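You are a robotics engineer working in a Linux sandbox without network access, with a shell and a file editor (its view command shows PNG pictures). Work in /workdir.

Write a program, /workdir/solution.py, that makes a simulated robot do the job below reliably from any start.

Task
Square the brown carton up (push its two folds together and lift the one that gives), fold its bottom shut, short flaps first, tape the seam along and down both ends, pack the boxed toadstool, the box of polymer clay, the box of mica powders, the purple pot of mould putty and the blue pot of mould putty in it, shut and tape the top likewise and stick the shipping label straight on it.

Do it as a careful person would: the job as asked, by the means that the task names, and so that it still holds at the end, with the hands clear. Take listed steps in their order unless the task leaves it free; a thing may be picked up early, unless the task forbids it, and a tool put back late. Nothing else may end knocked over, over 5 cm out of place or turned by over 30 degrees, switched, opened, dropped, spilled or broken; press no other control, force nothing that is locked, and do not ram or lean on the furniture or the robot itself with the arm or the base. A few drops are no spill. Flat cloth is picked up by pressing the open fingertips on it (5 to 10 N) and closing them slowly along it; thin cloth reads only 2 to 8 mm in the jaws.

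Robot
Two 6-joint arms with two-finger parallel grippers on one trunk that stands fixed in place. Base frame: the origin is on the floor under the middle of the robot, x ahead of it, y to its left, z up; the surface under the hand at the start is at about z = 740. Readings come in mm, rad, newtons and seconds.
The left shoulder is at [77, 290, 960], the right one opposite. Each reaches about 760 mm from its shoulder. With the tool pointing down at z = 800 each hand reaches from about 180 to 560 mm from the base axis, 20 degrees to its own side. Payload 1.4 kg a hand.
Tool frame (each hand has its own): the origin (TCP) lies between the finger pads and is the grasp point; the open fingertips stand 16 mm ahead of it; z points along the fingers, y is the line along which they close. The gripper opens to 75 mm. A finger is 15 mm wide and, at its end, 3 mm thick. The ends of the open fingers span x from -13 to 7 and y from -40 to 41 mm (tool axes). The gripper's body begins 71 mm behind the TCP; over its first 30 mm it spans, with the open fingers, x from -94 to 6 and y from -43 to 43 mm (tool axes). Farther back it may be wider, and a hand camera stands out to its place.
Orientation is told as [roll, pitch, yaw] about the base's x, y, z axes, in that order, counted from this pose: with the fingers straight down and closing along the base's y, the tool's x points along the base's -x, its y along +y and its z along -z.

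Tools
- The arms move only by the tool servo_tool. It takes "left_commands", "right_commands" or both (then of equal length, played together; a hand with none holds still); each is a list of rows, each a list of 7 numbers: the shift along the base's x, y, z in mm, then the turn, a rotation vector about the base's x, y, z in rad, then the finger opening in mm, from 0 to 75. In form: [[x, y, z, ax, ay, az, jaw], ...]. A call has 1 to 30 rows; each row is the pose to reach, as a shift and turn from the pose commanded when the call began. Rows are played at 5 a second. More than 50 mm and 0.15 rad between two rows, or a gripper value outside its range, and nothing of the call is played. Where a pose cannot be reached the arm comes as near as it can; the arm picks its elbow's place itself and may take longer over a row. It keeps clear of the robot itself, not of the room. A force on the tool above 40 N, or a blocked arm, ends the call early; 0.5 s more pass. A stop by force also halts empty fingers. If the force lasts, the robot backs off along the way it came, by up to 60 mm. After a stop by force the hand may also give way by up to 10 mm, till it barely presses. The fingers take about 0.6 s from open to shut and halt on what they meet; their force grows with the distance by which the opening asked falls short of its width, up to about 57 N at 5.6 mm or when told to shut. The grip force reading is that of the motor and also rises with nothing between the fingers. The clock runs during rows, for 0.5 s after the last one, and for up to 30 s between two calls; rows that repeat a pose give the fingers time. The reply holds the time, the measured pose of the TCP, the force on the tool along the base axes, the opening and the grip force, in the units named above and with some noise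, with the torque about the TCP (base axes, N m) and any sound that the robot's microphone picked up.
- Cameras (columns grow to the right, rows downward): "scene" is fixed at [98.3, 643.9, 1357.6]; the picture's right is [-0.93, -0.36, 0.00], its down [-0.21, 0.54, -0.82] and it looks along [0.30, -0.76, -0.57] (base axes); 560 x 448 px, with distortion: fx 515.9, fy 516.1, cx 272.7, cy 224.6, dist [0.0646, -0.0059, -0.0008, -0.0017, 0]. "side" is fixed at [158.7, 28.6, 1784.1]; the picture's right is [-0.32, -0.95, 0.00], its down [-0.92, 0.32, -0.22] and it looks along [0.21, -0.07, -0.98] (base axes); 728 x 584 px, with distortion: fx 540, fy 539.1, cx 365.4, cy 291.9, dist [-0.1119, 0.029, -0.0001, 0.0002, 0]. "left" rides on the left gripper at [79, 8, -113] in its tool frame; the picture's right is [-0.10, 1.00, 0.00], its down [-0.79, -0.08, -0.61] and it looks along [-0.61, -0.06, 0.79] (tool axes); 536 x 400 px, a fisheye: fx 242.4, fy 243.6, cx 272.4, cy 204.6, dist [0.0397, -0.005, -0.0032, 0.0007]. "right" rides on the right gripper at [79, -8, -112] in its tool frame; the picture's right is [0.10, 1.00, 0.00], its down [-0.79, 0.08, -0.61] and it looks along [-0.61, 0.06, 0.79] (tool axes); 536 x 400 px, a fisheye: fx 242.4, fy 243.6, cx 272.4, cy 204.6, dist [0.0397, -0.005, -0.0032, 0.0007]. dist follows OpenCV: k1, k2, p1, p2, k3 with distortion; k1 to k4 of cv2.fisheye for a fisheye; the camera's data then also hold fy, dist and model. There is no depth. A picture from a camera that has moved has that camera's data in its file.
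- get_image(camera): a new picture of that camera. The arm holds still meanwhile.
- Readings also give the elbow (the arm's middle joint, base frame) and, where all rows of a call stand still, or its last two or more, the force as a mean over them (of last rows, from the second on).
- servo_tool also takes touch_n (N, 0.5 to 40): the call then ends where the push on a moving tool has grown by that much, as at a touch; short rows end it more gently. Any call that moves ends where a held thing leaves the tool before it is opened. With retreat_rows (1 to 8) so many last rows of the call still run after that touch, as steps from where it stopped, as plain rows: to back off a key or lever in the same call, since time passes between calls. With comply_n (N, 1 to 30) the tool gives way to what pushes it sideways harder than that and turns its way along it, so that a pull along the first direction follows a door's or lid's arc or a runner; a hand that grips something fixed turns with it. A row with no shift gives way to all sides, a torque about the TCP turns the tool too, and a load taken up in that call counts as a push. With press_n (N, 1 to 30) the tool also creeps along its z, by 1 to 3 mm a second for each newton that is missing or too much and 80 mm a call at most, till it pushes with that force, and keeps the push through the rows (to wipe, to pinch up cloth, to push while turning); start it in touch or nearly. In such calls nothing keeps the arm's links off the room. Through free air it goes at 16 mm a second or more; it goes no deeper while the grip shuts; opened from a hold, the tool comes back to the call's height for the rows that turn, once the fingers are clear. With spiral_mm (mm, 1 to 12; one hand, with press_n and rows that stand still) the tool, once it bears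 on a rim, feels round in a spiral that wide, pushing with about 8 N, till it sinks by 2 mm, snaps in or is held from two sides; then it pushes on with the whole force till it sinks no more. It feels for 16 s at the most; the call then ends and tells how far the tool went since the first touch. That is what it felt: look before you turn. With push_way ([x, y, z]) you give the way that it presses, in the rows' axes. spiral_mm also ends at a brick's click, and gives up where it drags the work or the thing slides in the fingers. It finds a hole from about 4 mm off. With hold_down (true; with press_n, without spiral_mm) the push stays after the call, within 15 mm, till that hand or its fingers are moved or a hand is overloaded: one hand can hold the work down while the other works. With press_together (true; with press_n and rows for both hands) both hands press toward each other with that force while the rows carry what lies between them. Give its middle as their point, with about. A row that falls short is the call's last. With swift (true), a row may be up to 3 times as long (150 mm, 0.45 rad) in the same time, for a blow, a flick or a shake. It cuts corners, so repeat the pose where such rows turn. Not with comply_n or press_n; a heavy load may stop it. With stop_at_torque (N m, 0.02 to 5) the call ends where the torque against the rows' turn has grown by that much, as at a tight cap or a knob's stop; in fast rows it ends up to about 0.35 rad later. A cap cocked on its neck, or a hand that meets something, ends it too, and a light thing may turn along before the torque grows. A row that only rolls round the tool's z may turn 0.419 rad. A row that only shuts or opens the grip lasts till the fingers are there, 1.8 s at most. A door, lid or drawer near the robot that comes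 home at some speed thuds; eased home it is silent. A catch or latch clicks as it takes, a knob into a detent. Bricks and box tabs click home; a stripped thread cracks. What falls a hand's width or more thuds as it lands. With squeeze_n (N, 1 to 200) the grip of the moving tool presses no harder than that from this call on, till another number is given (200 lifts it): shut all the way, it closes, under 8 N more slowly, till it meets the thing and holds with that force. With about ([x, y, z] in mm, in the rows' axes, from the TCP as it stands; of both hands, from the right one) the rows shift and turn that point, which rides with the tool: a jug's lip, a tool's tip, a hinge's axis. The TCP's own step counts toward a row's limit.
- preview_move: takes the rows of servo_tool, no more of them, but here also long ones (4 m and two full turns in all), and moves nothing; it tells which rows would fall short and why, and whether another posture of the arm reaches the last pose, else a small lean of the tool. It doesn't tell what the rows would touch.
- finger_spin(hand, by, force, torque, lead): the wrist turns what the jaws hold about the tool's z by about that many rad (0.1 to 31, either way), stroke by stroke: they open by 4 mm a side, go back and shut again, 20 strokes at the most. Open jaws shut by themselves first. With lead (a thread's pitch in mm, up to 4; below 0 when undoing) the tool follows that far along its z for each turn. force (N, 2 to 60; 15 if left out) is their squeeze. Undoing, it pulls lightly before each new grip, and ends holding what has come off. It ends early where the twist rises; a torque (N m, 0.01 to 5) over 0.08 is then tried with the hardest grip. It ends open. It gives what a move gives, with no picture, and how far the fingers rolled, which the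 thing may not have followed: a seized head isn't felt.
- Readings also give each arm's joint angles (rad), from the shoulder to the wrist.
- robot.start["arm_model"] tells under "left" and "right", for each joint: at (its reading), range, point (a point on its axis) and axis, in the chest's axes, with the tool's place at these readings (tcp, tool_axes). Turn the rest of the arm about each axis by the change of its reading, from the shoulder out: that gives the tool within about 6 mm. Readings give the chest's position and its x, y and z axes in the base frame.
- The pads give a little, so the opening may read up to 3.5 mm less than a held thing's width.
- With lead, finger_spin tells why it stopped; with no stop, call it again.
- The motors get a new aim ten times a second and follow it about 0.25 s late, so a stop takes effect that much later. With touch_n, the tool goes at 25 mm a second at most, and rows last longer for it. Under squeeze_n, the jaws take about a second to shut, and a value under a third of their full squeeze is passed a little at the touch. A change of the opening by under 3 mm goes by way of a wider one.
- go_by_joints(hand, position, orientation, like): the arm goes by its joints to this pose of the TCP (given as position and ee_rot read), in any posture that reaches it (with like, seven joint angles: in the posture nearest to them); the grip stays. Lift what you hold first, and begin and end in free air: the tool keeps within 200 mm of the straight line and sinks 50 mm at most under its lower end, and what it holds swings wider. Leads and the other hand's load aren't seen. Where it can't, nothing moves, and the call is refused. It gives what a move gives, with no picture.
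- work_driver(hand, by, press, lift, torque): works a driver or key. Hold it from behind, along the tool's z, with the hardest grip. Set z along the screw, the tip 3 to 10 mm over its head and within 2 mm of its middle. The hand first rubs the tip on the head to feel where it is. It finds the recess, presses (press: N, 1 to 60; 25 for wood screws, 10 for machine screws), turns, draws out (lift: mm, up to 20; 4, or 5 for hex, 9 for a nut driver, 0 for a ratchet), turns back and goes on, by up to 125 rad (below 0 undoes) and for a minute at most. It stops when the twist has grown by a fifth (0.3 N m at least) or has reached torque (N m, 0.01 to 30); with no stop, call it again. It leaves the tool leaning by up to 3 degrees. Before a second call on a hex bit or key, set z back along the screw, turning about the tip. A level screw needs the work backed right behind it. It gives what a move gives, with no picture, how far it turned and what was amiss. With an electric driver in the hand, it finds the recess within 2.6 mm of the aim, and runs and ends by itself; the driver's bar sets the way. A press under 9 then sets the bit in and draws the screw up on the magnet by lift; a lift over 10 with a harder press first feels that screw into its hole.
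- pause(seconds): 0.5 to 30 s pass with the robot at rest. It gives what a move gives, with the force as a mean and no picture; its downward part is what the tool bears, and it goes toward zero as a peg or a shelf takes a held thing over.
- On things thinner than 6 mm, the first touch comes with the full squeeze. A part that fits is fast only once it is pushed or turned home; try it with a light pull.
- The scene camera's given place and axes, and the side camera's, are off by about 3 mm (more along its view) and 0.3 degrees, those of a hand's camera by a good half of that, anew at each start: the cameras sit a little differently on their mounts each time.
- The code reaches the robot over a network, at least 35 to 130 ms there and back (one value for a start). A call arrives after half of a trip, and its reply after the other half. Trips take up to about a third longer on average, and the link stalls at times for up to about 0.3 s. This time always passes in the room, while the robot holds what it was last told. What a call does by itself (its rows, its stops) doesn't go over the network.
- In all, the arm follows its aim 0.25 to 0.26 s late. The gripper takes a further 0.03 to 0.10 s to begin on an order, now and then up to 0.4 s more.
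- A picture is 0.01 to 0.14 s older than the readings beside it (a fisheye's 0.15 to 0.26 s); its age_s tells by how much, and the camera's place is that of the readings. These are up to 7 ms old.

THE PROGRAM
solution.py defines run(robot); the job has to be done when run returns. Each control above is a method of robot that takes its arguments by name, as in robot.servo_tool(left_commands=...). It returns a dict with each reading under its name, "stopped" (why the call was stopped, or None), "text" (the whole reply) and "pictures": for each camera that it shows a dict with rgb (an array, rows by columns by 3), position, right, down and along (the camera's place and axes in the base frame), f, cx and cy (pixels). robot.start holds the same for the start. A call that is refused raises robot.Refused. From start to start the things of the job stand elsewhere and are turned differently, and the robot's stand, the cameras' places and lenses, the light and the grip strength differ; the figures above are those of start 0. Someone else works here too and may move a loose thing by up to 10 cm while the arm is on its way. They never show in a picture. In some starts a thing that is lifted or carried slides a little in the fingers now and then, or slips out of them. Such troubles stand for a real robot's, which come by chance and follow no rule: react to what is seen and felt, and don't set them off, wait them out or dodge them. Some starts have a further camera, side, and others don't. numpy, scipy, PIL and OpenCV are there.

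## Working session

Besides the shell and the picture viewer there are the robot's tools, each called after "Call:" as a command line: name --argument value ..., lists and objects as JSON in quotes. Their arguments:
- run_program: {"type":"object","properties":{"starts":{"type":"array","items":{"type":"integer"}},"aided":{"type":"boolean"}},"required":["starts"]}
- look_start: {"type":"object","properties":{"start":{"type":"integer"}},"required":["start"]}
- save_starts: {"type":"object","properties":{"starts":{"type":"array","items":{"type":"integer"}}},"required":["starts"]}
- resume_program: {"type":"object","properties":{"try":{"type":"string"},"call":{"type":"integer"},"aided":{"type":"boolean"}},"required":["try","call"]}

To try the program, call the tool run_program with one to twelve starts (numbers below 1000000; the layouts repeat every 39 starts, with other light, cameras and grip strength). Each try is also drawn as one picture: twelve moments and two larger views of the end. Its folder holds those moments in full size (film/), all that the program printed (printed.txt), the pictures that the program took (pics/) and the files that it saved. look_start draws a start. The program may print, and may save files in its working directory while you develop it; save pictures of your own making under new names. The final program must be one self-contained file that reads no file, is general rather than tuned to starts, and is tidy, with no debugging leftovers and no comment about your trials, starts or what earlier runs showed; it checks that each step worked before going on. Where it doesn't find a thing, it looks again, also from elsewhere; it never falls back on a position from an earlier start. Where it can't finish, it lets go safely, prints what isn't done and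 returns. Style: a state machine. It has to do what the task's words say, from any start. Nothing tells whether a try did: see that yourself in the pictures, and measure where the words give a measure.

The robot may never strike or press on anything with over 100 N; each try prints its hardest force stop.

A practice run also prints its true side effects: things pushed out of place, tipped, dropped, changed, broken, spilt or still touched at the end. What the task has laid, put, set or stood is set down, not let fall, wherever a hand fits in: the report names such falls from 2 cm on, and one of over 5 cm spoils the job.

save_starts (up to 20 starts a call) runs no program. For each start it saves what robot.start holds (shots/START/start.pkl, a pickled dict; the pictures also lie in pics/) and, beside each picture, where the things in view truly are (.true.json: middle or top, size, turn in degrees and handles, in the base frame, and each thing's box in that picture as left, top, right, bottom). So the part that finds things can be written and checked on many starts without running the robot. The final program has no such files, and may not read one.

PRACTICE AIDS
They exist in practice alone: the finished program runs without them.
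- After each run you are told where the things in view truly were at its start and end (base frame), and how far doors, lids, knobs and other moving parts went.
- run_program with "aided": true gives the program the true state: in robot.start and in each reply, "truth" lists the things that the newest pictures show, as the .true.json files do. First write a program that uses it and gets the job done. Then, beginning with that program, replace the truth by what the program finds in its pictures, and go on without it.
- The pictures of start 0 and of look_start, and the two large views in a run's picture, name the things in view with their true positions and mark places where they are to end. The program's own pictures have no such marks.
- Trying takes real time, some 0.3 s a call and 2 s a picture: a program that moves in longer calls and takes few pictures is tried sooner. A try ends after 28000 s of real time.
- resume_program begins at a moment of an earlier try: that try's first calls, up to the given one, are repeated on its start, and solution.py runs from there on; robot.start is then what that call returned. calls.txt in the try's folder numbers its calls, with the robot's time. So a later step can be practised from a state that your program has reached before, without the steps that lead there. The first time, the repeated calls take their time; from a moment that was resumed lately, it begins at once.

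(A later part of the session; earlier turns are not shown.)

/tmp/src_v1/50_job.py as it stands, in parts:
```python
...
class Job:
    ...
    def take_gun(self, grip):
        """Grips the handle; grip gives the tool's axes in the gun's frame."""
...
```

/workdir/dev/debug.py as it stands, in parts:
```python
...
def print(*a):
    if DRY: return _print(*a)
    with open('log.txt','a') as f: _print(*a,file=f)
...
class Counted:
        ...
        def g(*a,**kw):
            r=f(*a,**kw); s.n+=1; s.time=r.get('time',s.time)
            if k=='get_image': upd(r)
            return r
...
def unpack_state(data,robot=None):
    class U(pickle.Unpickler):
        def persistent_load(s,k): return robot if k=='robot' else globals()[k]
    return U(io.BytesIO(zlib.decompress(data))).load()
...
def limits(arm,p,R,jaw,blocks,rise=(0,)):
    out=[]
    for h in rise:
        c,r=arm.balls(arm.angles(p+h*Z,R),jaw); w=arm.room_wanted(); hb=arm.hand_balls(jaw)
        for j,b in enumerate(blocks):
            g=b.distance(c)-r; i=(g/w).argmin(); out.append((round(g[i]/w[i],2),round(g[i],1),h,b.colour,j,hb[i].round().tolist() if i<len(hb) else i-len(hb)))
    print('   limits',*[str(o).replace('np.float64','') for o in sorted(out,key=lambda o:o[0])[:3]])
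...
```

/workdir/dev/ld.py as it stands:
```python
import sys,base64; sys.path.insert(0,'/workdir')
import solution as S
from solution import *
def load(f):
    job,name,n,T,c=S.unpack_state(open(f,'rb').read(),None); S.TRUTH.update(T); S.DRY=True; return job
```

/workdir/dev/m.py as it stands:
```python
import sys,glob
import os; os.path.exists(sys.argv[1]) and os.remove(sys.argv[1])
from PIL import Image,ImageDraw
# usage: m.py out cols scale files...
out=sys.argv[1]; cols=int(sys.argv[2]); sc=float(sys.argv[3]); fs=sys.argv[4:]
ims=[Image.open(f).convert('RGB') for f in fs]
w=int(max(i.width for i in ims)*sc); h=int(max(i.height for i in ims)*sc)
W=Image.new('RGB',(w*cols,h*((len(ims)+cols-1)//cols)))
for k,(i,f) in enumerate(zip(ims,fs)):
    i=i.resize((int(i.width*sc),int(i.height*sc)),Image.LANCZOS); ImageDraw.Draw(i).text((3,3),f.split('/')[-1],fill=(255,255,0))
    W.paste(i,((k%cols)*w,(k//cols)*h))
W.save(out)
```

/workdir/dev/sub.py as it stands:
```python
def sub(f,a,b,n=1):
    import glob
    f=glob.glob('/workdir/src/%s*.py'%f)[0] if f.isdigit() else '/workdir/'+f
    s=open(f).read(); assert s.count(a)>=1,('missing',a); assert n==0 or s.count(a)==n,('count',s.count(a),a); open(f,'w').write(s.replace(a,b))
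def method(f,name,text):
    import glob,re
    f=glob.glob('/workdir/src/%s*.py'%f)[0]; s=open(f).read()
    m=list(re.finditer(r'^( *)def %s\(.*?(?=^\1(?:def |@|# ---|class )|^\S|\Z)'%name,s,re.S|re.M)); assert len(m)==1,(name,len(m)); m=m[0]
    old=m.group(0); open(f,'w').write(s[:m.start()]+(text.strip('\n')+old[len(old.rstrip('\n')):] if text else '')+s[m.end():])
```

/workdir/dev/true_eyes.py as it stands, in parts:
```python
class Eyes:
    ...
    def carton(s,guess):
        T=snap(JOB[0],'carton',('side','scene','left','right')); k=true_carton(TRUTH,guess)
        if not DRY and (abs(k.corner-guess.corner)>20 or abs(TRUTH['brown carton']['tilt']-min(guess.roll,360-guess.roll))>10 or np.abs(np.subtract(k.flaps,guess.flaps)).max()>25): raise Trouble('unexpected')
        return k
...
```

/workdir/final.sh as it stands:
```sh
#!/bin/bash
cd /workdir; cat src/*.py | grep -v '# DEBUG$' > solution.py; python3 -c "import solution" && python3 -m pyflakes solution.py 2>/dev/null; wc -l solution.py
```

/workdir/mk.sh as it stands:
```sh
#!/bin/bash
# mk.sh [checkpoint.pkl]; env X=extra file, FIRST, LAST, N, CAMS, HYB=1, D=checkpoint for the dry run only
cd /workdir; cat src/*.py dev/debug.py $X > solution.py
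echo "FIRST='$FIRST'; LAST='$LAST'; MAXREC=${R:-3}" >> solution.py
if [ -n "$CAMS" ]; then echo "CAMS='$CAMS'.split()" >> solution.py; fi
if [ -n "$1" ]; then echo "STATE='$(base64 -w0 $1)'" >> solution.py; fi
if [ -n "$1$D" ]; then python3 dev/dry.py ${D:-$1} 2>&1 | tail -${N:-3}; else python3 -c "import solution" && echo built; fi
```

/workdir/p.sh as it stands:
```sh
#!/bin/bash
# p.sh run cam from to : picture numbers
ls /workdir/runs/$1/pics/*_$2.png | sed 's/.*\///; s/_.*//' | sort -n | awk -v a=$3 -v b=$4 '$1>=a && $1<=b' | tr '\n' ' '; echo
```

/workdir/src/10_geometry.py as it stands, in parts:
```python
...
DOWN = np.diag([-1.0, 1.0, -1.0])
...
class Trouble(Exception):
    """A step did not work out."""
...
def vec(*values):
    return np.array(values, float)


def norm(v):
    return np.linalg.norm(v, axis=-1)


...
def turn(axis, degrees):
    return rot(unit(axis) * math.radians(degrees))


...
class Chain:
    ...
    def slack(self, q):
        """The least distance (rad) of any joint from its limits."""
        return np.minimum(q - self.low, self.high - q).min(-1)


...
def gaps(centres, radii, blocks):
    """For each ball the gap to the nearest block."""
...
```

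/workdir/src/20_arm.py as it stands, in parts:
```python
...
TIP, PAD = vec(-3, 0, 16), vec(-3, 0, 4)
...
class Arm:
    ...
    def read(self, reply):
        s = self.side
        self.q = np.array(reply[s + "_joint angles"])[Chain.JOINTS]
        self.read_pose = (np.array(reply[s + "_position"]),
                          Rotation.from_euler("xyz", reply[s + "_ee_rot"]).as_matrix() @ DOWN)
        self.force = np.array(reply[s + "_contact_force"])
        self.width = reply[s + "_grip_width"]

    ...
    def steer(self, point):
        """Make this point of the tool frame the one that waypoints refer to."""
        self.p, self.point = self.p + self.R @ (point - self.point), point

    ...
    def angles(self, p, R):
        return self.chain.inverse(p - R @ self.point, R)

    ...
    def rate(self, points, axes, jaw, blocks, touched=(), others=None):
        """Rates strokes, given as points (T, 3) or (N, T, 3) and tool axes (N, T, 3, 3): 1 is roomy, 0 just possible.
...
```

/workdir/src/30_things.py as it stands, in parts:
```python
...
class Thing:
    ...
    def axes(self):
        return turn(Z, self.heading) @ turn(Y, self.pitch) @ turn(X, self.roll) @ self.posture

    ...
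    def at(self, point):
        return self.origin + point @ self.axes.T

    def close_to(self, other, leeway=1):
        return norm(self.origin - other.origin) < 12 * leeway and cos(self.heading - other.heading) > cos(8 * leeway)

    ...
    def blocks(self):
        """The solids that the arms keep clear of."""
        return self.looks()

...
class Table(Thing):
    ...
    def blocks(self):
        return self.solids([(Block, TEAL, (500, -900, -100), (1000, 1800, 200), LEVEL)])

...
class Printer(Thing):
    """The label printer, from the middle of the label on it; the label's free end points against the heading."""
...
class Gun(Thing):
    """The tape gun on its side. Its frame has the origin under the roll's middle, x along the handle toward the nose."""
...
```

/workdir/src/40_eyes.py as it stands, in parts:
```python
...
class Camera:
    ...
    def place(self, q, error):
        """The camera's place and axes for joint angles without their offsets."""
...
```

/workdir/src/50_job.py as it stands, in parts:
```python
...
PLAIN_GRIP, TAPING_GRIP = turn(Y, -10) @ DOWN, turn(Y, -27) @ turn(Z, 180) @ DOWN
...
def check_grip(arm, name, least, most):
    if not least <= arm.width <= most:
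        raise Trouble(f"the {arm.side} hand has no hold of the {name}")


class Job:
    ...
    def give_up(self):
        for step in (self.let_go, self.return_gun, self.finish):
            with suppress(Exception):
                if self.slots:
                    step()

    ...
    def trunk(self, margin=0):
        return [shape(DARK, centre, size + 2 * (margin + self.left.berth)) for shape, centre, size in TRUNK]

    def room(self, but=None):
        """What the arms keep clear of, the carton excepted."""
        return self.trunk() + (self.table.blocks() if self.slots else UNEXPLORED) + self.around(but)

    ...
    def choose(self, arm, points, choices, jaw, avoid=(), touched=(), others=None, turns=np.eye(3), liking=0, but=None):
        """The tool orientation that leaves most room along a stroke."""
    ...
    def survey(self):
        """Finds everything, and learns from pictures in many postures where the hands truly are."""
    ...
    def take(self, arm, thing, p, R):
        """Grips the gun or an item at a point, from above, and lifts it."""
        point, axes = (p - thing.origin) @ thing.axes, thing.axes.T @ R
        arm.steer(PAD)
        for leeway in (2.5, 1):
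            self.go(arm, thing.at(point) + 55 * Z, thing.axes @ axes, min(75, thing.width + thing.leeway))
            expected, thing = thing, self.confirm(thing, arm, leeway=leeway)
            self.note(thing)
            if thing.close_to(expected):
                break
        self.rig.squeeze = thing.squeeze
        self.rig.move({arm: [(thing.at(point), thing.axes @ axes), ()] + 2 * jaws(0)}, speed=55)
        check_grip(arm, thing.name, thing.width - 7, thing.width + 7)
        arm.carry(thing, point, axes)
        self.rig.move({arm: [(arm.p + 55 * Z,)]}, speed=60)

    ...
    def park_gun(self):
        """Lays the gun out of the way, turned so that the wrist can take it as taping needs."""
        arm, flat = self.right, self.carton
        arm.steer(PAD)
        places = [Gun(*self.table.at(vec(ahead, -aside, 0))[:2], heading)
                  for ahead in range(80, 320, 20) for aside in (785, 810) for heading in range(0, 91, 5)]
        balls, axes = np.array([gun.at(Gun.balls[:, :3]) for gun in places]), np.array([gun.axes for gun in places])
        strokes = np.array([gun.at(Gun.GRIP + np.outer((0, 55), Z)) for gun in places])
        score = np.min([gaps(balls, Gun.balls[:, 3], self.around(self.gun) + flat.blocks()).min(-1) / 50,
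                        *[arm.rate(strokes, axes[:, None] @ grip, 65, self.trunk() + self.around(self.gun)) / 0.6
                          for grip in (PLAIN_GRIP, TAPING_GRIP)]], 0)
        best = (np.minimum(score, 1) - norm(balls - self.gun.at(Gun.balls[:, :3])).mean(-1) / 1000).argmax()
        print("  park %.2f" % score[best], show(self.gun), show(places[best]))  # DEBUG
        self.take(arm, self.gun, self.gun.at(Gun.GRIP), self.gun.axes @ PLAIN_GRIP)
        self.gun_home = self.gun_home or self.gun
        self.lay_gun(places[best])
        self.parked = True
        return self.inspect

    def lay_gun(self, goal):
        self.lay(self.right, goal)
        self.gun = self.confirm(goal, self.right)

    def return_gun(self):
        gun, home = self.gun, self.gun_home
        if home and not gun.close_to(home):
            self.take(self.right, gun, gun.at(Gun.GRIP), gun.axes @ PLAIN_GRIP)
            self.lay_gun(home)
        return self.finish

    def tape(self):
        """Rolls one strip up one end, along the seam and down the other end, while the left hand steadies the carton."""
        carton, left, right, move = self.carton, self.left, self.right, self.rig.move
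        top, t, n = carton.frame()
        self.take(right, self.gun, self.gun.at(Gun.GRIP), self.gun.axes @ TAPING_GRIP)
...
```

```bash
cd /workdir; ./mk.sh; cat > dev/k1.py <<'E'
import sys; sys.path.insert(0,'/workdir/dev')
from ld import *
import glob
job=load('runs/092_start151/ck_224.pkl'); arm=job.right; arm.steer(PAD)
print(job.table.x,job.table.y,job.table.heading,arm.base, arm.chain.low, arm.chain.high)
gun=Gun(576.5,-506,109)
st=gun.at(Gun.GRIP+np.outer((0,55),Z))
np.set_printoptions(precision=2)
for flip in (0,180):
    print('flip',flip,'leans',list(range(-60,61,10)))
    for tilt in range(-50,51,10):
        G=np.array([turn(X,tilt)@turn(Y,lean)@turn(Z,flip)@DOWN for lean in range(-60,61,10)])
        print(tilt, arm.slack(arm.angles(st,(gun.axes@G)[:,None])).min(-1))
for f in sorted(glob.glob('syn/[01]?.pkl')):
    j=load(f); a=j.right; a.steer(PAD); g=j.gun
    print('%.2f'%a.slack(a.angles(g.at(Gun.GRIP+np.outer((0,55),Z)),g.axes@PLAIN_GRIP)).min(),end=' ')
print()
for f in sorted(glob.glob('runs/09[12]*/survey.pkl')+glob.glob('runs/088*/survey.pkl')):
    j=S.unpack_state(open(f,'rb').read(),None)[0]; a=j.right; a.steer(PAD); g=j.gun
    print('%.2f'%a.slack(a.angles(g.at(Gun.GRIP+np.outer((0,55),Z)),g.axes@PLAIN_GRIP)).min(),end=' ')
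E
python3 dev/k1.py; ./final.sh
```

```text
built
198.0213257892019 339.11701571839546 -0.2306096560965401 [  60.  -299.9  960. ] [-2.5 -0.6  0.4 -1.5  0.1 -1.9] [2.9 2.  3.  1.5 3.  1.9]
flip 0 leans [-60, -50, -40, -30, -20, -10, 0, 10, 20, 30, 40, 50, 60]
-50 [-5.81 -3.16 -2.22 -1.29 -0.75 -0.54 -0.38 -0.27 -0.19 -0.13 -0.1  -0.09 -0.11]
-40 [-5.84 -3.26 -2.4  -1.55 -0.78 -0.56 -0.43 -0.33 -0.26 -0.22 -0.19 -0.19 -0.21]
-30 [-5.92 -5.13 -2.67 -1.89 -1.16 -0.56 -0.46 -0.38 -0.32 -0.28 -0.26 -0.27 -0.31]
-20 [-6.04 -5.44 -3.01 -2.28 -1.59 -0.97 -0.46 -0.4  -0.35 -0.33 -0.33 -0.35 -0.4 ]
-10 [-6.19 -5.67 -4.83 -2.73 -2.07 -1.46 -0.91 -0.42 -0.37 -0.36 -0.38 -0.42 -0.5 ]
0 [-6.37 -5.92 -5.42 -3.21 -2.59 -2.   -1.44 -0.92 -0.47 -0.38 -0.41 -0.48 -0.58]
10 [-6.57 -6.17 -5.76 -5.29 -3.14 -2.56 -1.99 -1.46 -0.96 -0.5  -0.44 -0.53 -0.67]
20 [-6.78 -6.44 -6.08 -5.69 -5.25 -3.13 -2.57 -2.01 -1.47 -0.95 -0.46 -0.57 -0.75]
30 [-7.   -6.72 -6.4  -6.07 -5.7  -5.28 -3.15 -2.58 -2.   -1.43 -0.87 -0.59 -0.83]
40 [-7.22 -6.99 -6.72 -6.42 -6.1  -5.74 -5.32 -3.14 -2.54 -1.93 -1.31 -0.66 -0.91]
50 [-7.43 -7.25 -7.03 -6.77 -6.48 -6.15 -5.79 -5.35 -3.09 -2.45 -1.78 -1.02 -0.99]
flip 180 leans [-60, -50, -40, -30, -20, -10, 0, 10, 20, 30, 40, 50, 60]
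-50 [-6.54 -5.89 -5.09 -2.75 -1.81 -1.   -0.31  0.5   0.79  0.86  0.88  0.75  0.6 ]
-40 [-6.49 -5.88 -5.19 -2.95 -2.11 -1.34 -0.66  0.12  0.62  0.86  0.9   0.9   0.77]
-30 [-6.49 -5.94 -5.33 -3.23 -2.45 -1.73 -1.06 -0.47  0.29  0.66  0.87  0.9   0.87]
-20 [-6.54 -6.04 -5.51 -4.86 -2.84 -2.15 -1.51 -0.92 -0.38  0.33  0.66  0.85  0.85]
-10 [-6.61 -6.18 -5.71 -5.21 -3.26 -2.62 -2.   -1.41 -0.86 -0.36  0.33  0.64  0.8 ]
0 [-6.71 -6.34 -5.94 -5.52 -5.04 -3.12 -2.52 -1.94 -1.38 -0.85 -0.37  0.33  0.65]
10 [-6.82 -6.52 -6.18 -5.82 -5.43 -4.97 -3.08 -2.5  -1.93 -1.37 -0.84 -0.33  0.4 ]
20 [-6.95 -6.71 -6.43 -6.13 -5.79 -5.43 -4.99 -3.1  -2.51 -1.93 -1.33 -0.75 -0.18]
30 [-7.1  -6.91 -6.7  -6.44 -6.16 -5.84 -5.48 -5.04 -3.12 -2.5  -1.86 -1.19 -0.51]
40 [-7.25 -7.12 -6.96 -6.76 -6.52 -6.24 -5.92 -5.55 -5.09 -3.09 -2.4  -1.64 -0.83]
50 [-7.41 -7.33 -7.22 -7.07 -6.88 -6.64 -6.35 -6.01 -5.62 -5.1  -2.96 -2.11 -1.16]
2196 solution.py
Traceback (most recent call last):
  File "/workdir/dev/k1.py", line 16, in <module>
    print('%.2f'%a.slack(a.angles(g.at(Gun.GRIP+np.outer((0,55),Z)),g.axes@PLAIN_GRIP)).min(),end=' ')
    ~~~~~^^^^^^^^^^^^^^^^^^^^^^^^^^^^^^^^^^^^^^^^^^^^^^^^^^^^^^^^^^^^^^^^^^^^^^^^^^^^^^^^^^^^^^^^^^^^^
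TypeError: print() got an unexpected keyword argument 'end'
```

```bash
cd /workdir; sed -i "s/print('%.2f'%a.slack\(.*\),end=' ')/sys.stdout.write('%.2f '%a.slack\1)/" dev/k1.py; ./mk.sh; python3 dev/k1.py | tail -2; ./final.sh; grep -n "^PAD\|^TIP\|PAD, \|TIP, " solution.py | head; grep -n "def room_wanted" -A10 solution.py; sed -n 1193,1201p solution.py; grep -n "def pack" -A48 solution.py | tail -52; cat runs/095_start390026/calls.txt | grep -v "get_image\|pause\|servo_tool$\|go_by" | head
```

```text
built
0.83 0.80 0.73 0.68 0.80 0.86 0.53 0.53 0.75 0.72 0.79 0.73 0.80 0.84 0.53 0.64 0.78 0.81 0.81 0.70 
0.83 0.66 0.76 0.71 0.78 0.61 0.47 0.66 0.77 0.56 0.56 0.52 0.76 0.80 0.80 0.77 0.80 0.83 0.71 0.70 0.76 0.88 0.79 0.83 0.70 0.88 0.66 0.77 0.68 0.62 0.52 0.76 0.80 2196 solution.py
247:TIP, PAD = vec(-3, 0, 16), vec(-3, 0, 4)
258:Load = namedtuple("Load", "thing point axes mass middle balls", defaults=(None, None, None, 0.0, TIP, np.zeros((0, 4))))
389:    def room_wanted(self):
390-        """The gap that each ball should keep: little at the fingertips, whose place is best known."""
391-        hand = self.hand_balls(0)
392-        return np.r_[np.clip(0.15 * norm(hand[:, :3] - self.point), 3, 16), np.full(11, 22)]
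393-
394-    def rate(self, points, axes, jaw, blocks, touched=(), others=None):
395-        """Rates strokes, given as points (T, 3) or (N, T, 3) and tool axes (N, T, 3, 3): 1 is roomy, 0 just possible.
396-
397-        The balls at the steered point may meet the touched blocks. others are the other arm's balls."""
398-        q = self.angles(points, axes)
399-        score = self.slack(q).min(-1) / 0.25
# How a hand holds an item: its lean (degrees) about the line of closing, and how far along the item from its middle.
HOLDS = np.array([(lean, shift) for lean in range(-15, 51, 5) for shift in (0, 0.15, 0.3)])
PLAIN_GRIP, TAPING_GRIP = turn(Y, -10) @ DOWN, turn(Y, -27) @ turn(Z, 180) @ DOWN
LABEL_DIP = 47
CREASE_HEIGHTS = [(3.5, 9), (3.5, 10.5), (3.5, 7.5), (5, 9)]
VISITS = {"inspect": 120, "recover": 30, "pack": 25, "fold_short_flap": 16, "press_long_flaps": 14, "survey": 3}
Transfer = namedtuple("Transfer", "score arm take put")
Pinch = namedtuple("Pinch", "score stroke axes point hanging")

1407-        if not len(able):
1408-            p, R = arm.aside
--
2068:    def pack(self):
2069-        """Puts the next item into its slot, or else to where it can be taken for that."""
2070-        item = next(item for name in self.slots for item in self.items if item.name == name)
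2071-        (along, across), (top, t, n) = self.slots[item.name], self.carton.frame()
2072-        x, y, _ = top + along * t + across * n
2073-        plan, goal = self.way_in(item, replace(item, x=x, y=y, heading=self.carton.heading, level=TABLE + 8))
2074-        self.take(plan.arm, item, *plan.take)
2075-        self.lay(plan.arm, goal, *plan.put)
2076-        self.note(self.see(goal, self.eyes.look(plan.arm), 0.4) or goal)
2077-        return self.inspect
2078-
2079-    # ------------------------------------------------------------ the label
2080-
2081-    def label_goals(self):
2082-        """The label lengthwise on the far top flap, as the leaflet shows it, either way round."""
2083-        top, _, n = self.carton.frame()
2084-        x, y, level = top + 32 * n + 2 * Z
2085-        return [Label(x, y, self.carton.heading + angle, level) for angle in (180, 0)]
2086-
2087-    def label_hold(self, goal, others=None, lean=0.0):
2088-        """The pose in which the left hand holds the label down."""
2089-        self.left.steer(TIP)
2090-        _, t, n = self.carton.frame()
2091-        p = goal.at(28 * X) + 12 * n
2092-        return p, self.choose(self.left, [p, p + 30 * Z], ANY_WAY, 0, (), self.carton.body(), others,
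2093-                              liking=-ANY_WAY[:, :, 2] @ (0.6 * n + 0.5 * Z + lean * t))
2094-
2095-    def rate_laying(self, goal, points, axes):
2096-        """Rates pinches on the label, given in its frame, for laying it down and sliding off it."""
2097-        strokes = goal.at(points[:, None] + [(30, 0, 100), (0, 0, 6), (-30, 0, 14)])
2098-        axes = goal.axes @ turn(Y, LABEL_DIP) @ axes[:, None]
2099-        holders = [self.left.balls(self.left.angles(*self.label_hold(goal, lean=lean)), 0) for lean in (-0.7, 0, 0.7)]
2100-        sliding = [self.right.rate(strokes[:, 1:], axes, 8, self.room(), self.carton.body(), holder) for holder in holders]
2101-        return np.minimum(self.right.rate(strokes[:, :1], axes, 0, self.room()), np.max(sliding, 0))
2102-
2103-    def plan_pinch(self, label):
2104-        """The pinch on the label's free end that leaves most room, both at the printer and on the carton."""
2105-        yaw, pitch, side = np.mgrid[-75:76:5, 5:30:4, -1:2:2].reshape(3, -1)
2106-        axes, hanging = (np.array([tool_axes(turn(Z, a) @ turn(Y, b) @ X, y=s * Z) for a, b, s in zip(yaw, slope, side)])
2107-                         for slope in (pitch, 0 * pitch))
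2108-        depth = -44 + 3 * min(self.visits["pinch"], 2) + pitch / 12 - 3 * abs(sin(yaw))
2109-        points = np.column_stack([depth, -14 * sin(yaw), 0 * yaw])
2110-        strokes = label.at(np.stack([points - 45 * axes[:, :, 2] * (1, 1, 0), points, points + 80 * Z], 1))
2111-        self.right.steer(TIP)
2112-        score = np.minimum(self.right.rate(strokes, label.axes @ axes[:, None], 50, self.room(self.printer) + self.carton.blocks()),
2113-                           np.max([self.rate_laying(goal, points, hanging) for goal in self.label_goals()], 0))
2114-        best = (np.minimum(score, 0.7) - abs(yaw) / 200 - abs(pitch - 20) / 100).argmax()
2115-        return Pinch(score[best], strokes[best], label.axes @ axes[best], points[best], hanging[best])
2116-
```

View /workdir/runs/095_start390026/film.png

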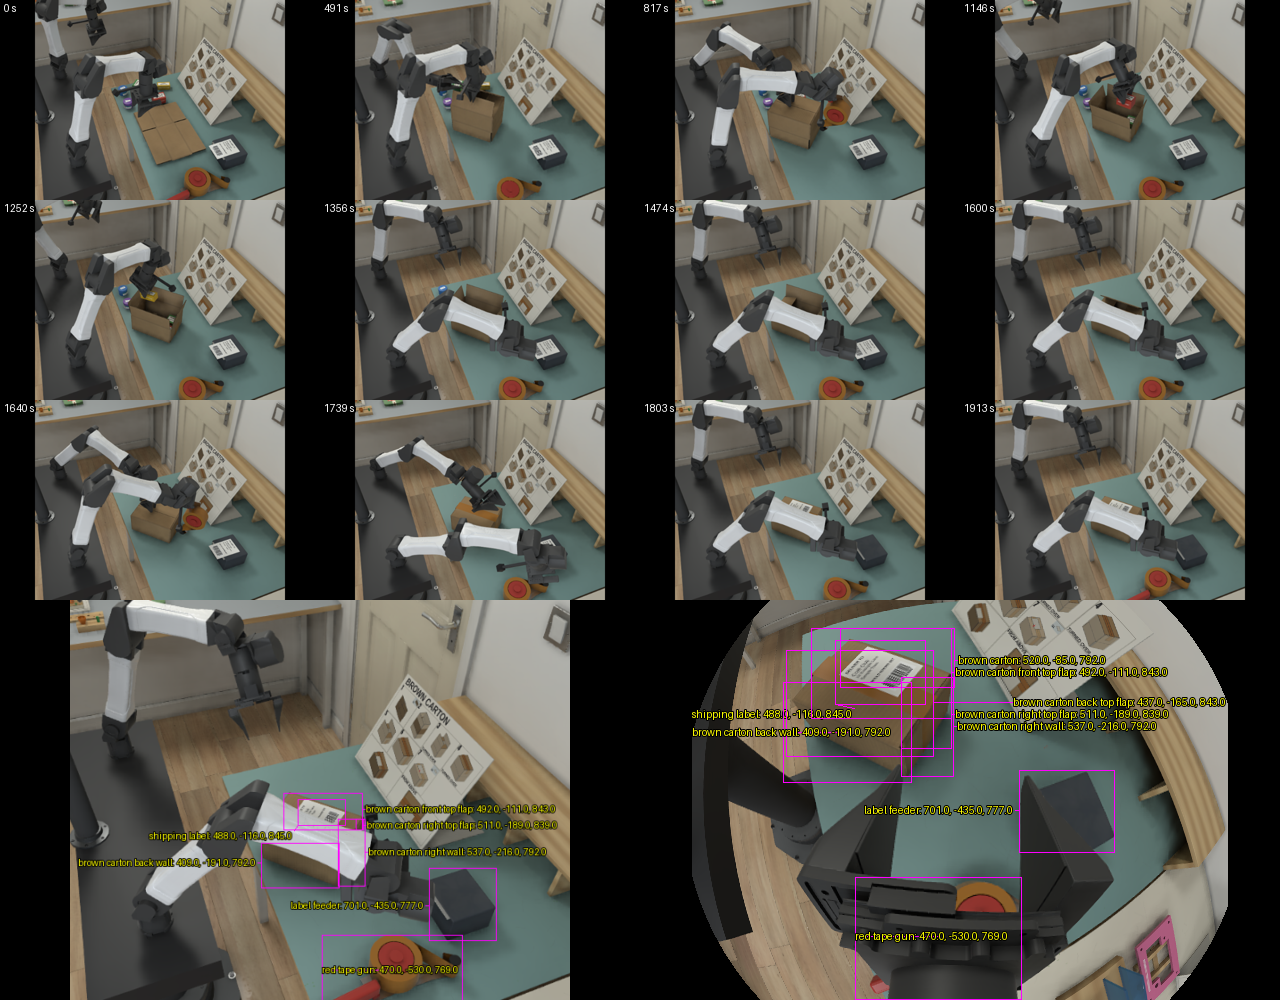

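```bash
cd /workdir; cat > /tmp/ed.py <<'E'
import sys; sys.path.insert(0,'/workdir/dev')
from sub import *
sub('50',"LABEL_DIP = 47\n","""SLANTING_GRIPS = np.array([turn(X, tilt) @ turn(Y, lean) @ turn(Z, flip) @ DOWN
                           for tilt in range(-40, 41, 5) for lean in range(-45, 31, 5) for flip in (0, 180)])
LABEL_DIP = 47
""")
sub('50',"""        check_grip(arm, thing.name, thing.width - 7, thing.width + 7)
""","""        slant = abs(axes[2, 1]) if isinstance(thing, Gun) else 0
        check_grip(arm, thing.name, thing.width - 7, thing.width + 7 + 18 * slant)
""")
sub('50',"""        self.take(arm, self.gun, self.gun.at(Gun.GRIP), self.gun.axes @ PLAIN_GRIP)
        self.gun_home""","""        self.take_gun(places[best])
        self.gun_home""")
sub('50',"""    def lay_gun(self, goal):
""",'''    def take_gun(self, goal):
        """Takes the gun so that it can be laid at a place; with a slanting hand if it lies beyond the plain grip's reach."""
        arm, gun, grip = self.right, self.gun, PLAIN_GRIP
        points, turns = map(np.array, zip(*[(place.at(Gun.GRIP + up * Z), place.axes) for place in (gun, goal) for up in (0, 55)]))
        arm.steer(PAD)
        if arm.slack(arm.angles(points, turns @ grip)).min() < 0:
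            grip = self.choose(arm, points + 8 * Z, SLANTING_GRIPS, 65, self.carton.blocks(), gun.blocks(), turns=turns,
                               liking=-2 * abs(SLANTING_GRIPS[:, 2, 1]) - SLANTING_GRIPS[:, 2, 2], but=gun)
        self.take(arm, gun, points[0], gun.axes @ grip)

    def lay_gun(self, goal):
''')
sub('50',"""        gun, home = self.gun, self.gun_home
        if home and not gun.close_to(home):
            self.take(self.right, gun, gun.at(Gun.GRIP), gun.axes @ PLAIN_GRIP)
""","""        home = self.gun_home
        if home and not self.gun.close_to(home):
            self.take_gun(home)
""")
E
python3 /tmp/ed.py; ./mk.sh; cat > dev/k2.py <<'E'
import sys; sys.path.insert(0,'/workdir/dev')
from ld import *
import builtins
job=load(sys.argv[1]); arm=job.right
P=builtins.print
P(job.table.x,job.table.y,job.printer.x,job.printer.y)
S.print=lambda *a:0
class Done(Exception): pass
def take(a,thing,p,R):
    G=thing.axes.T@R; raise Done('%3d/%3d'%(np.degrees(np.arcsin(G[2,1])),np.degrees(np.arcsin(G[0,2]))))
job.take=take
for x,y in [(576,-506),(500,-450),(560,-250),(480,-330),(650,-500),(400,-450),(300,-350),(250,-450),(500,-520)]:
    out=[]
    for h in [109,*range(-180,180,30)]:
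        job.gun=Gun(x,y,h)
        try: job.park_gun()
        except Done as e: out.append(str(e))
        except Trouble as e: out.append('   --  ')
    P(x,y,*out)
E
python3 dev/k2.py runs/092_start151/ck_224.pkl; ./final.sh; for c in side; do ./p.sh 095_start390026 $c 200 520; done; awk '$1%20==0 && $1>200 && $1<520' runs/095_start390026/calls.txt | tr '\n' ';'
```

```text
built
198.0213257892019 339.11701571839546 524.0079892179375 -336.2237733116618
576 -506    --      --   -29/ -5   0/ -9   0/ 10   0/ 10   0/ 10   0/ 10   0/ 10 -14/ 14  39/  5    --      --  
500 -450  10/-10    --      --     0/  9   0/ 10   0/ 10   0/ 10   0/ 10   0/ 10   0/ 10  10/  5  10/ -9    --  
560 -250    --      --   -19/-15  -4/ -9   0/ 10   0/ 10   0/ 10   0/ 10   0/ 10   0/ 10   0/ 10    --    39/ -5
480 -330   0/  5    --      --     0/-19   0/ 10   0/ 10   0/ 10   0/ 10   0/ 10   0/ 10   0/ 10    --      --  
650 -500    --      --      --    14/-24  14/  0   5/ 10   0/ 10   0/ 20   0/ 45 -29/ 25 -35/-10    --      --  
400 -450   0/  5  39/-29  10/-29   0/  9   0/ 10   0/ 10   0/ 10   0/ 10   0/ 10   0/ 10   0/ 10   0/  0   0/ -5
300 -350   0/ -5   0/ -5   0/-29  -4/-29   0/ 10   0/ 10   0/ 10   0/ 10   0/ 10   0/ 10   0/ -5   0/ -4   0/-14
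250 -450   0/ -5   0/ -5   0/ -5   0/  9   0/ 10   0/ 10   0/ 10   0/ 10   0/ 10   0/ -5   0/-10   0/ -4   0/ -5
500 -520  29/ -5 -14/-14 -14/  0   0/  9   0/ 10   0/ 10   0/ 10   0/ 10   0/ 10   0/ 10  14/ -5    --      --  
2209 solution.py
213 220 245 250 278 287 292 300 309 319 342 351 356 364 373 383 407 412 419 429 437 447 452 468 473 480 490 516 
220 365.9 s servo_tool;240 406.6 s get_image;260 429.9 s servo_tool;280 464.9 s pause;300 503.2 s servo_tool;320 522.6 s get_image;340 562.9 s servo_tool;360 598.3 s servo_tool;380 625.1 s get_image;400 655.6 s get_image;420 686.9 s go_by_joints;440 706.1 s get_image;460 744.8 s servo_tool;480 776.5 s pause;500 805.0 s servo_tool;
```

```bash
cd /workdir; ./mk.sh; cat > dev/k3.py <<'E'
import sys; sys.path.insert(0,'/workdir/dev')
from ld import *
import builtins
job=load('runs/092_start151/ck_224.pkl'); arm=job.right
P=builtins.print
job.printer=Printer(648,-348,-13); job.table=replace(job.table,x=208,y=332)
np.set_printoptions(precision=1)
def take_gun(goal):
    gun=job.gun; arm.steer(PAD); P('goal',goal.x,goal.y,goal.heading)
    for pl in (gun,goal):
        pts=pl.at(Gun.GRIP+np.outer((8,63),Z))
        s=arm.rate(pts,(pl.axes@SLANTING_GRIPS)[:,None],65,job.room(gun)+job.carton.blocks(),gun.blocks())
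        P(np.maximum(s.reshape(17,16,2)[:10,:,1],-9))
    G=turn(X,-30)@turn(Y,20)@turn(Z,180)@DOWN
    limits(arm,gun.at(Gun.GRIP)+8*Z,gun.axes@G,65,job.room(gun)+gun.blocks())
    raise SystemExit
job.take_gun=take_gun
job.gun=Gun(576,-506,109); job.park_gun()
E
python3 dev/k3.py; ./final.sh;  P=runs/095_start390026/pics; python3 dev/m.py /tmp/a.png 5 0.5 $(for n in 278 287 292 300 309 319 342 351 356 364 373 383 407 412 419 429 437 447 452 468; do echo $P/${n}_side.png; done)
```

```text
built
  park 1.00 (576,-506,109) (484,-479,30)
goal 484.7375736266136 -479.12040742620616 30
[[-9.  -9.  -9.  -9.  -9.  -9.  -9.  -9.  -9.  -9.  -9.   0.4  0.7  0.7  0.7  0.6]
 [-9.  -9.  -9.  -9.  -9.  -9.  -9.  -9.  -9.  -9.  -9.  -9.   0.9  1.   1.   0.8]
 [-9.  -9.  -9.  -9.  -9.  -9.  -9.  -9.  -9.  -9.  -9.  -9.  -9.   1.   1.1  1. ]
 [-9.  -9.  -9.  -9.  -9.  -9.  -9.  -9.  -9.  -9.  -9.  -9.  -9.  -9.   1.   1. ]
 [-9.  -9.  -9.  -9.  -9.  -9.  -9.  -9.  -9.  -9.  -9.  -9.  -9.  -9.  -9.   1. ]
 [-9.  -9.  -9.  -9.  -9.  -9.  -9.  -9.  -9.  -9.  -9.  -9.  -9.  -9.  -9.  -9. ]
 [-9.  -9.  -9.  -9.  -9.  -9.  -9.  -9.  -9.  -9.  -9.  -9.  -9.  -9.  -9.  -9. ]
 [-9.  -9.  -9.  -9.  -9.  -9.  -9.  -9.  -9.  -9.  -9.  -9.  -9.  -9.  -9.  -9. ]
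 [-9.  -9.  -9.  -9.  -9.  -9.  -9.  -9.  -9.  -9.  -9.  -9.  -9.  -9.  -9.  -9. ]
 [-9.  -9.  -9.  -9.  -9.  -9.  -9.  -9.  -9.  -9.  -9.  -9.  -9.  -9.  -9.  -9. ]]
[[-1.1 -0.6 -0.2  0.3  0.7  0.7  0.7  0.5  0.4  0.2  0.  -9.  -9.  -9.  -9.  -9. ]
 [-0.9 -0.4  0.   0.5  0.9  0.8  0.6  0.5  0.3  0.2 -9.  -9.  -9.  -9.  -9.  -9. ]
 [-0.7 -0.2  0.3  0.8  0.9  0.7  0.6  0.5  0.3  0.1 -9.  -9.  -9.  -9.  -9.  -9. ]
 [-0.5 -0.   0.5  1.   0.8  0.7  0.6  0.5  0.3  0.1 -9.  -9.  -9.  -9.  -9.  -9. ]
 [-0.3  0.2  0.7  0.9  0.8  0.7  0.6  0.4  0.3  0.1 -9.  -9.  -9.  -9.  -9.  -9. ]
 [-0.1  0.4  1.   0.9  0.8  0.7  0.6  0.5  0.3  0.2 -9.  -9.  -9.  -9.  -9.  -9. ]
 [ 0.1  0.7  1.   0.9  0.8  0.7  0.6  0.5  0.3  0.2  0.  -9.  -9.  -9.  -9.  -9. ]
 [ 0.4  0.9  1.   0.9  0.8  0.7  0.6  0.5  0.4  0.2  0.1 -9.  -9.  -9.  -9.  -9. ]
 [ 0.6  1.   1.   0.9  0.8  0.7  0.6  0.5  0.4  0.3  0.1 -9.  -9.  -9.  -9.  -9. ]
 [ 0.4  0.9  1.   1.   0.9  0.8  0.7  0.5  0.4  0.3  0.2  0.  -9.  -9.  -9.  -9. ]]
   limits ((1.77), (38.8), 0, 0, 3, np.int64(9)) ((1.94), (5.8), 0, 1, 4, [2.0, -34.0, 14.0, 2.0]) ((2.18), (28.0), 0, 3, 12, [-6.0, -30.0, -76.0, 12.0])
2209 solution.py
```

View /tmp/a.png

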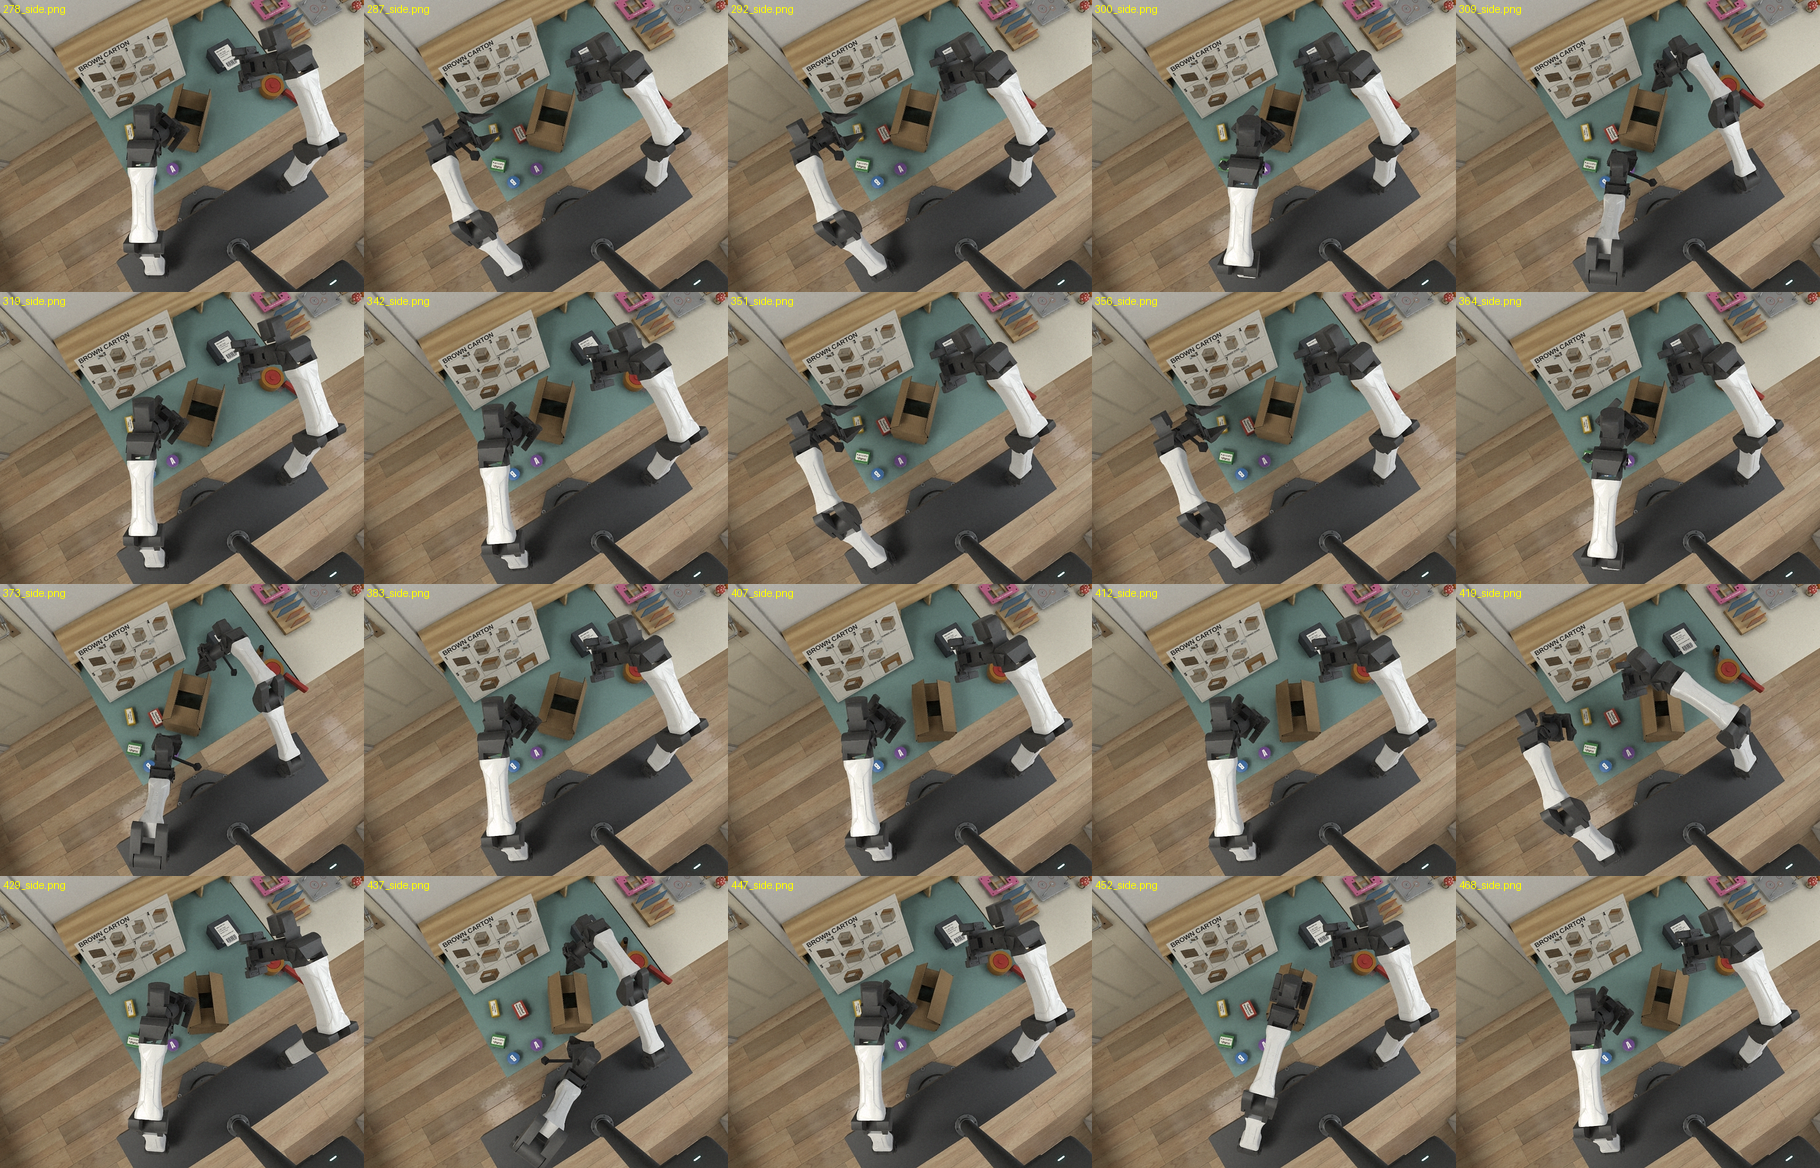

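```bash
cd /workdir; cat > /tmp/ed.py <<'E'
import sys; sys.path.insert(0,'/workdir/dev')
from sub import *
sub('50',"""SLANTING_GRIPS = np.array([turn(X, tilt) @ turn(Y, lean) @ turn(Z, flip) @ DOWN
                           for tilt in range(-40, 41, 5) for lean in range(-45, 31, 5) for flip in (0, 180)])
""","""# Further grips on the gun's handle, the most upright first.
SLANTING_GRIPS = np.array([turn(X, tilt) @ turn(Y, lean) @ turn(Z, flip) @ DOWN for tilt in sorted(range(-40, 41, 5), key=abs)
                           for lean in sorted(range(-45, 41, 5), key=abs) for flip in (0, 180)])
""")
method('50','take_gun','')
method('50','park_gun','''
    def rate_gun_grips(self, places, grips, blocks, touched=(), up=0):
        """Rates grips on the handle for taking the gun from some places, or laying it there."""
        strokes = np.array([gun.at(Gun.GRIP + np.outer((up, 55), Z)) for gun in places])
        self.right.steer(PAD)
        return self.right.rate(strokes, (np.array([gun.axes for gun in places]) @ grips)[:, None], 65, blocks, touched)

    def parking_places(self):
        """Places out of the way where the wrist can take the gun as taping needs, the best first."""
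        places = [Gun(*self.table.at(vec(ahead, -aside, 0))[:2], heading)
                  for ahead in range(80, 320, 20) for aside in (785, 810) for heading in range(0, 91, 5)]
        balls, around = np.array([gun.at(Gun.balls[:, :3]) for gun in places]), self.around(self.gun)
        free = gaps(balls, Gun.balls[:, 3], around + self.carton.blocks()).min(-1) / 50
        plain, taping = (self.rate_gun_grips(places, grip, self.trunk() + around) / 0.6 for grip in (PLAIN_GRIP, TAPING_GRIP))
        cost = norm(balls - self.gun.at(Gun.balls[:, :3])).mean(-1) / 1000 - np.minimum(np.min([free, plain, taping], 0), 1)
        best, *others = np.argsort(cost, kind="stable")
        return [places[best], *[places[i] for i in others if min(free[i], plain[i]) > 0.4]]

    def gun_grip(self, goals):
        """One of some places and a grip that takes the gun there: the first and the plain one, unless it lies out of their reach."""
        gun, blocks = self.gun, self.room(self.gun) + self.carton.blocks()
        if self.rate_gun_grips([gun, goals[0]], PLAIN_GRIP, ()).min() > 0:
            return goals[0], PLAIN_GRIP
        for grip in SLANTING_GRIPS[self.rate_gun_grips([gun], SLANTING_GRIPS, blocks, gun.blocks(), up=8) > 0.4]:
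            able = self.rate_gun_grips(goals, grip, blocks, up=8) > 0.3
            if able.any():
                return goals[able.argmax()], grip
        raise Trouble("the tape gun lies out of reach")

    def park_gun(self):
        """Lays the gun out of the way, if need be in two stages."""
        places = self.parking_places()
        goal, grip = self.gun_grip(places)
        self.take(self.right, self.gun, self.gun.at(Gun.GRIP), self.gun.axes @ grip)
        self.gun_home = self.gun_home or self.gun
        self.lay_gun(goal)
        self.parked = goal is places[0]
        return self.inspect
''')
method('50','return_gun','''
    def return_gun(self):
        """Lays the gun back where it was found, if need be in two stages."""
        gun, home = self.gun, self.gun_home
        if not home or gun.close_to(home):
            return self.finish
        goal, grip = self.gun_grip([home, *self.parking_places()])
        self.take(self.right, gun, gun.at(Gun.GRIP), gun.axes @ grip)
        self.lay_gun(goal)
        return self.finish if goal is home else self.return_gun
''')
E
python3 /tmp/ed.py; sed -n '/def see_load/,/def tape/p' src/50*.py; ./mk.sh; cat > dev/k2.py <<'E'
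import sys; sys.path.insert(0,'/workdir/dev')
from ld import *
import builtins
job=load(sys.argv[1]); arm=job.right
P=builtins.print
job.printer=Printer(648,-348,-13); job.table=replace(job.table,x=208,y=332)
S.print=lambda *a:0
for x,y in [(576,-506),(500,-450),(540,-280),(480,-330),(650,-500),(400,-450),(300,-350),(250,-450),(500,-520)]:
    out=[]; t=time.time()
    for h in [109,*range(-180,180,30)]:
        job.gun=Gun(x,y,h)
        try:
            pl=job.parking_places(); goal,G=job.gun_grip(pl)
            out.append('%3d/%3d%s'%(np.degrees(np.arcsin(G[2,1])),np.degrees(np.arcsin(G[0,2])),' ' if goal is pl[0] else '*'))
        except Trouble as e: out.append('   --   ')
    P(x,y,*out,'%.1f'%(time.time()-t))
E
python3 dev/k2.py runs/092_start151/ck_224.pkl; ./final.sh
```

```text
    def see_load(self, arm, *arms):
        """Measures how a thing has settled in the fingers; tells whether it is there."""
        load, arm.load = arm.load, arm.load._replace(balls=Load().balls)
        views = self.eyes.look(*arms)
        (p, R), arm.load = arm.pose(), load
        held = locate([arm.held()], views, [self.table, self.carton], 0.25, level=5, pitch=5, roll=5, x=5, y=5, heading=5)
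        if held:
            print("  in hand", held.at(load.point) - p, np.degrees(rotvec(arm.held().axes.T @ held.axes)))  # DEBUG
            arm.carry(load.thing, (p - held.origin) @ held.axes, held.axes.T @ R)
        return bool(held)

    def rate_gun_grips(self, places, grips, blocks, touched=(), up=0):
        """Rates grips on the handle for taking the gun from some places, or laying it there."""
        strokes = np.array([gun.at(Gun.GRIP + np.outer((up, 55), Z)) for gun in places])
        self.right.steer(PAD)
        return self.right.rate(strokes, (np.array([gun.axes for gun in places]) @ grips)[:, None], 65, blocks, touched)

    def parking_places(self):
        """Places out of the way where the wrist can take the gun as taping needs, the best first."""
        places = [Gun(*self.table.at(vec(ahead, -aside, 0))[:2], heading)
                  for ahead in range(80, 320, 20) for aside in (785, 810) for heading in range(0, 91, 5)]
        balls, around = np.array([gun.at(Gun.balls[:, :3]) for gun in places]), self.around(self.gun)
        free = gaps(balls, Gun.balls[:, 3], around + self.carton.blocks()).min(-1) / 50
        plain, taping = (self.rate_gun_grips(places, grip, self.trunk() + around) / 0.6 for grip in (PLAIN_GRIP, TAPING_GRIP))
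        cost = norm(balls - self.gun.at(Gun.balls[:, :3])).mean(-1) / 1000 - np.minimum(np.min([free, plain, taping], 0), 1)
        best, *others = np.argsort(cost, kind="stable")
        return [places[best], *[places[i] for i in others if min(free[i], plain[i]) > 0.4]]

    def gun_grip(self, goals):
        """One of some places and a grip that takes the gun there: the first and the plain one, unless it lies out of their reach."""
        gun, blocks = self.gun, self.room(self.gun) + self.carton.blocks()
        if self.rate_gun_grips([gun, goals[0]], PLAIN_GRIP, ()).min() > 0:
            return goals[0], PLAIN_GRIP
        for grip in SLANTING_GRIPS[self.rate_gun_grips([gun], SLANTING_GRIPS, blocks, gun.blocks(), up=8) > 0.4]:
            able = self.rate_gun_grips(goals, grip, blocks, up=8) > 0.3
            if able.any():
                return goals[able.argmax()], grip
        raise Trouble("the tape gun lies out of reach")

    def park_gun(self):
        """Lays the gun out of the way, if need be in two stages."""
        places = self.parking_places()
        goal, grip = self.gun_grip(places)
        self.take(self.right, self.gun, self.gun.at(Gun.GRIP), self.gun.axes @ grip)
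        self.gun_home = self.gun_home or self.gun
        self.lay_gun(goal)
        self.parked = goal is places[0]
        return self.inspect

    def lay_gun(self, goal):
        self.lay(self.right, goal)
        self.gun = self.confirm(goal, self.right)

    def return_gun(self):
        """Lays the gun back where it was found, if need be in two stages."""
        gun, home = self.gun, self.gun_home
        if not home or gun.close_to(home):
            return self.finish
        goal, grip = self.gun_grip([home, *self.parking_places()])
        self.take(self.right, gun, gun.at(Gun.GRIP), gun.axes @ grip)
        self.lay_gun(goal)
        return self.finish if goal is home else self.return_gun

    def tape(self):
built
576 -506  15/-35*   0/-35     --      0/-29*   0/ 10    0/ 10    0/ 10    0/ 10    0/ 10   14/  0*  15/-29*  15/-35   25/-35  1.3
500 -450   0/-20     --      0/-35    0/ 10    0/ 10    0/ 10    0/ 10    0/ 10    0/ 10    0/ 10    0/-10    0/-20    0/-20  1.1
540 -280    --       --      0/-29   15/-25    0/ 10    0/ 10    0/ 10    0/ 10    0/ 10    0/ 10    0/ 10     --       --    1.1
480 -330   0/  0    0/-14    0/  0   20/-29    0/ 10    0/ 10    0/ 10    0/ 10    0/ 10    0/ 10    0/ 10    0/-25    0/-29  1.2
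650 -500  39/-29*    --       --       --       --     10/  5    0/ 10    0/ 14    0/ 39   29/  0*  35/-25*    --       --    1.2
400 -450   0/  0    0/  0    0/  0    0/ 10    0/ 10    0/ 10    0/ 10    0/ 10    0/ 10    0/ 10    0/  0    0/  0    0/  0  1.2
300 -350   0/  0    0/  0   20/-35    0/-35*   0/ 10    0/ 10    0/ 10    0/ 10    0/ 10    0/ 10    0/  0    0/  0    0/  0  1.4
250 -450   0/  0    0/  0    0/  0    0/ 10    0/ 10    0/ 10    0/ 10    0/ 10    0/ 10    0/  0    0/  0    0/  0    0/  0  1.3
500 -520   0/-29    0/-20    0/-10    0/ 10    0/ 10    0/ 10    0/ 10    0/ 10    0/ 10    0/ 10    0/-25    0/-25    0/-25  1.2
2223 solution.py
```

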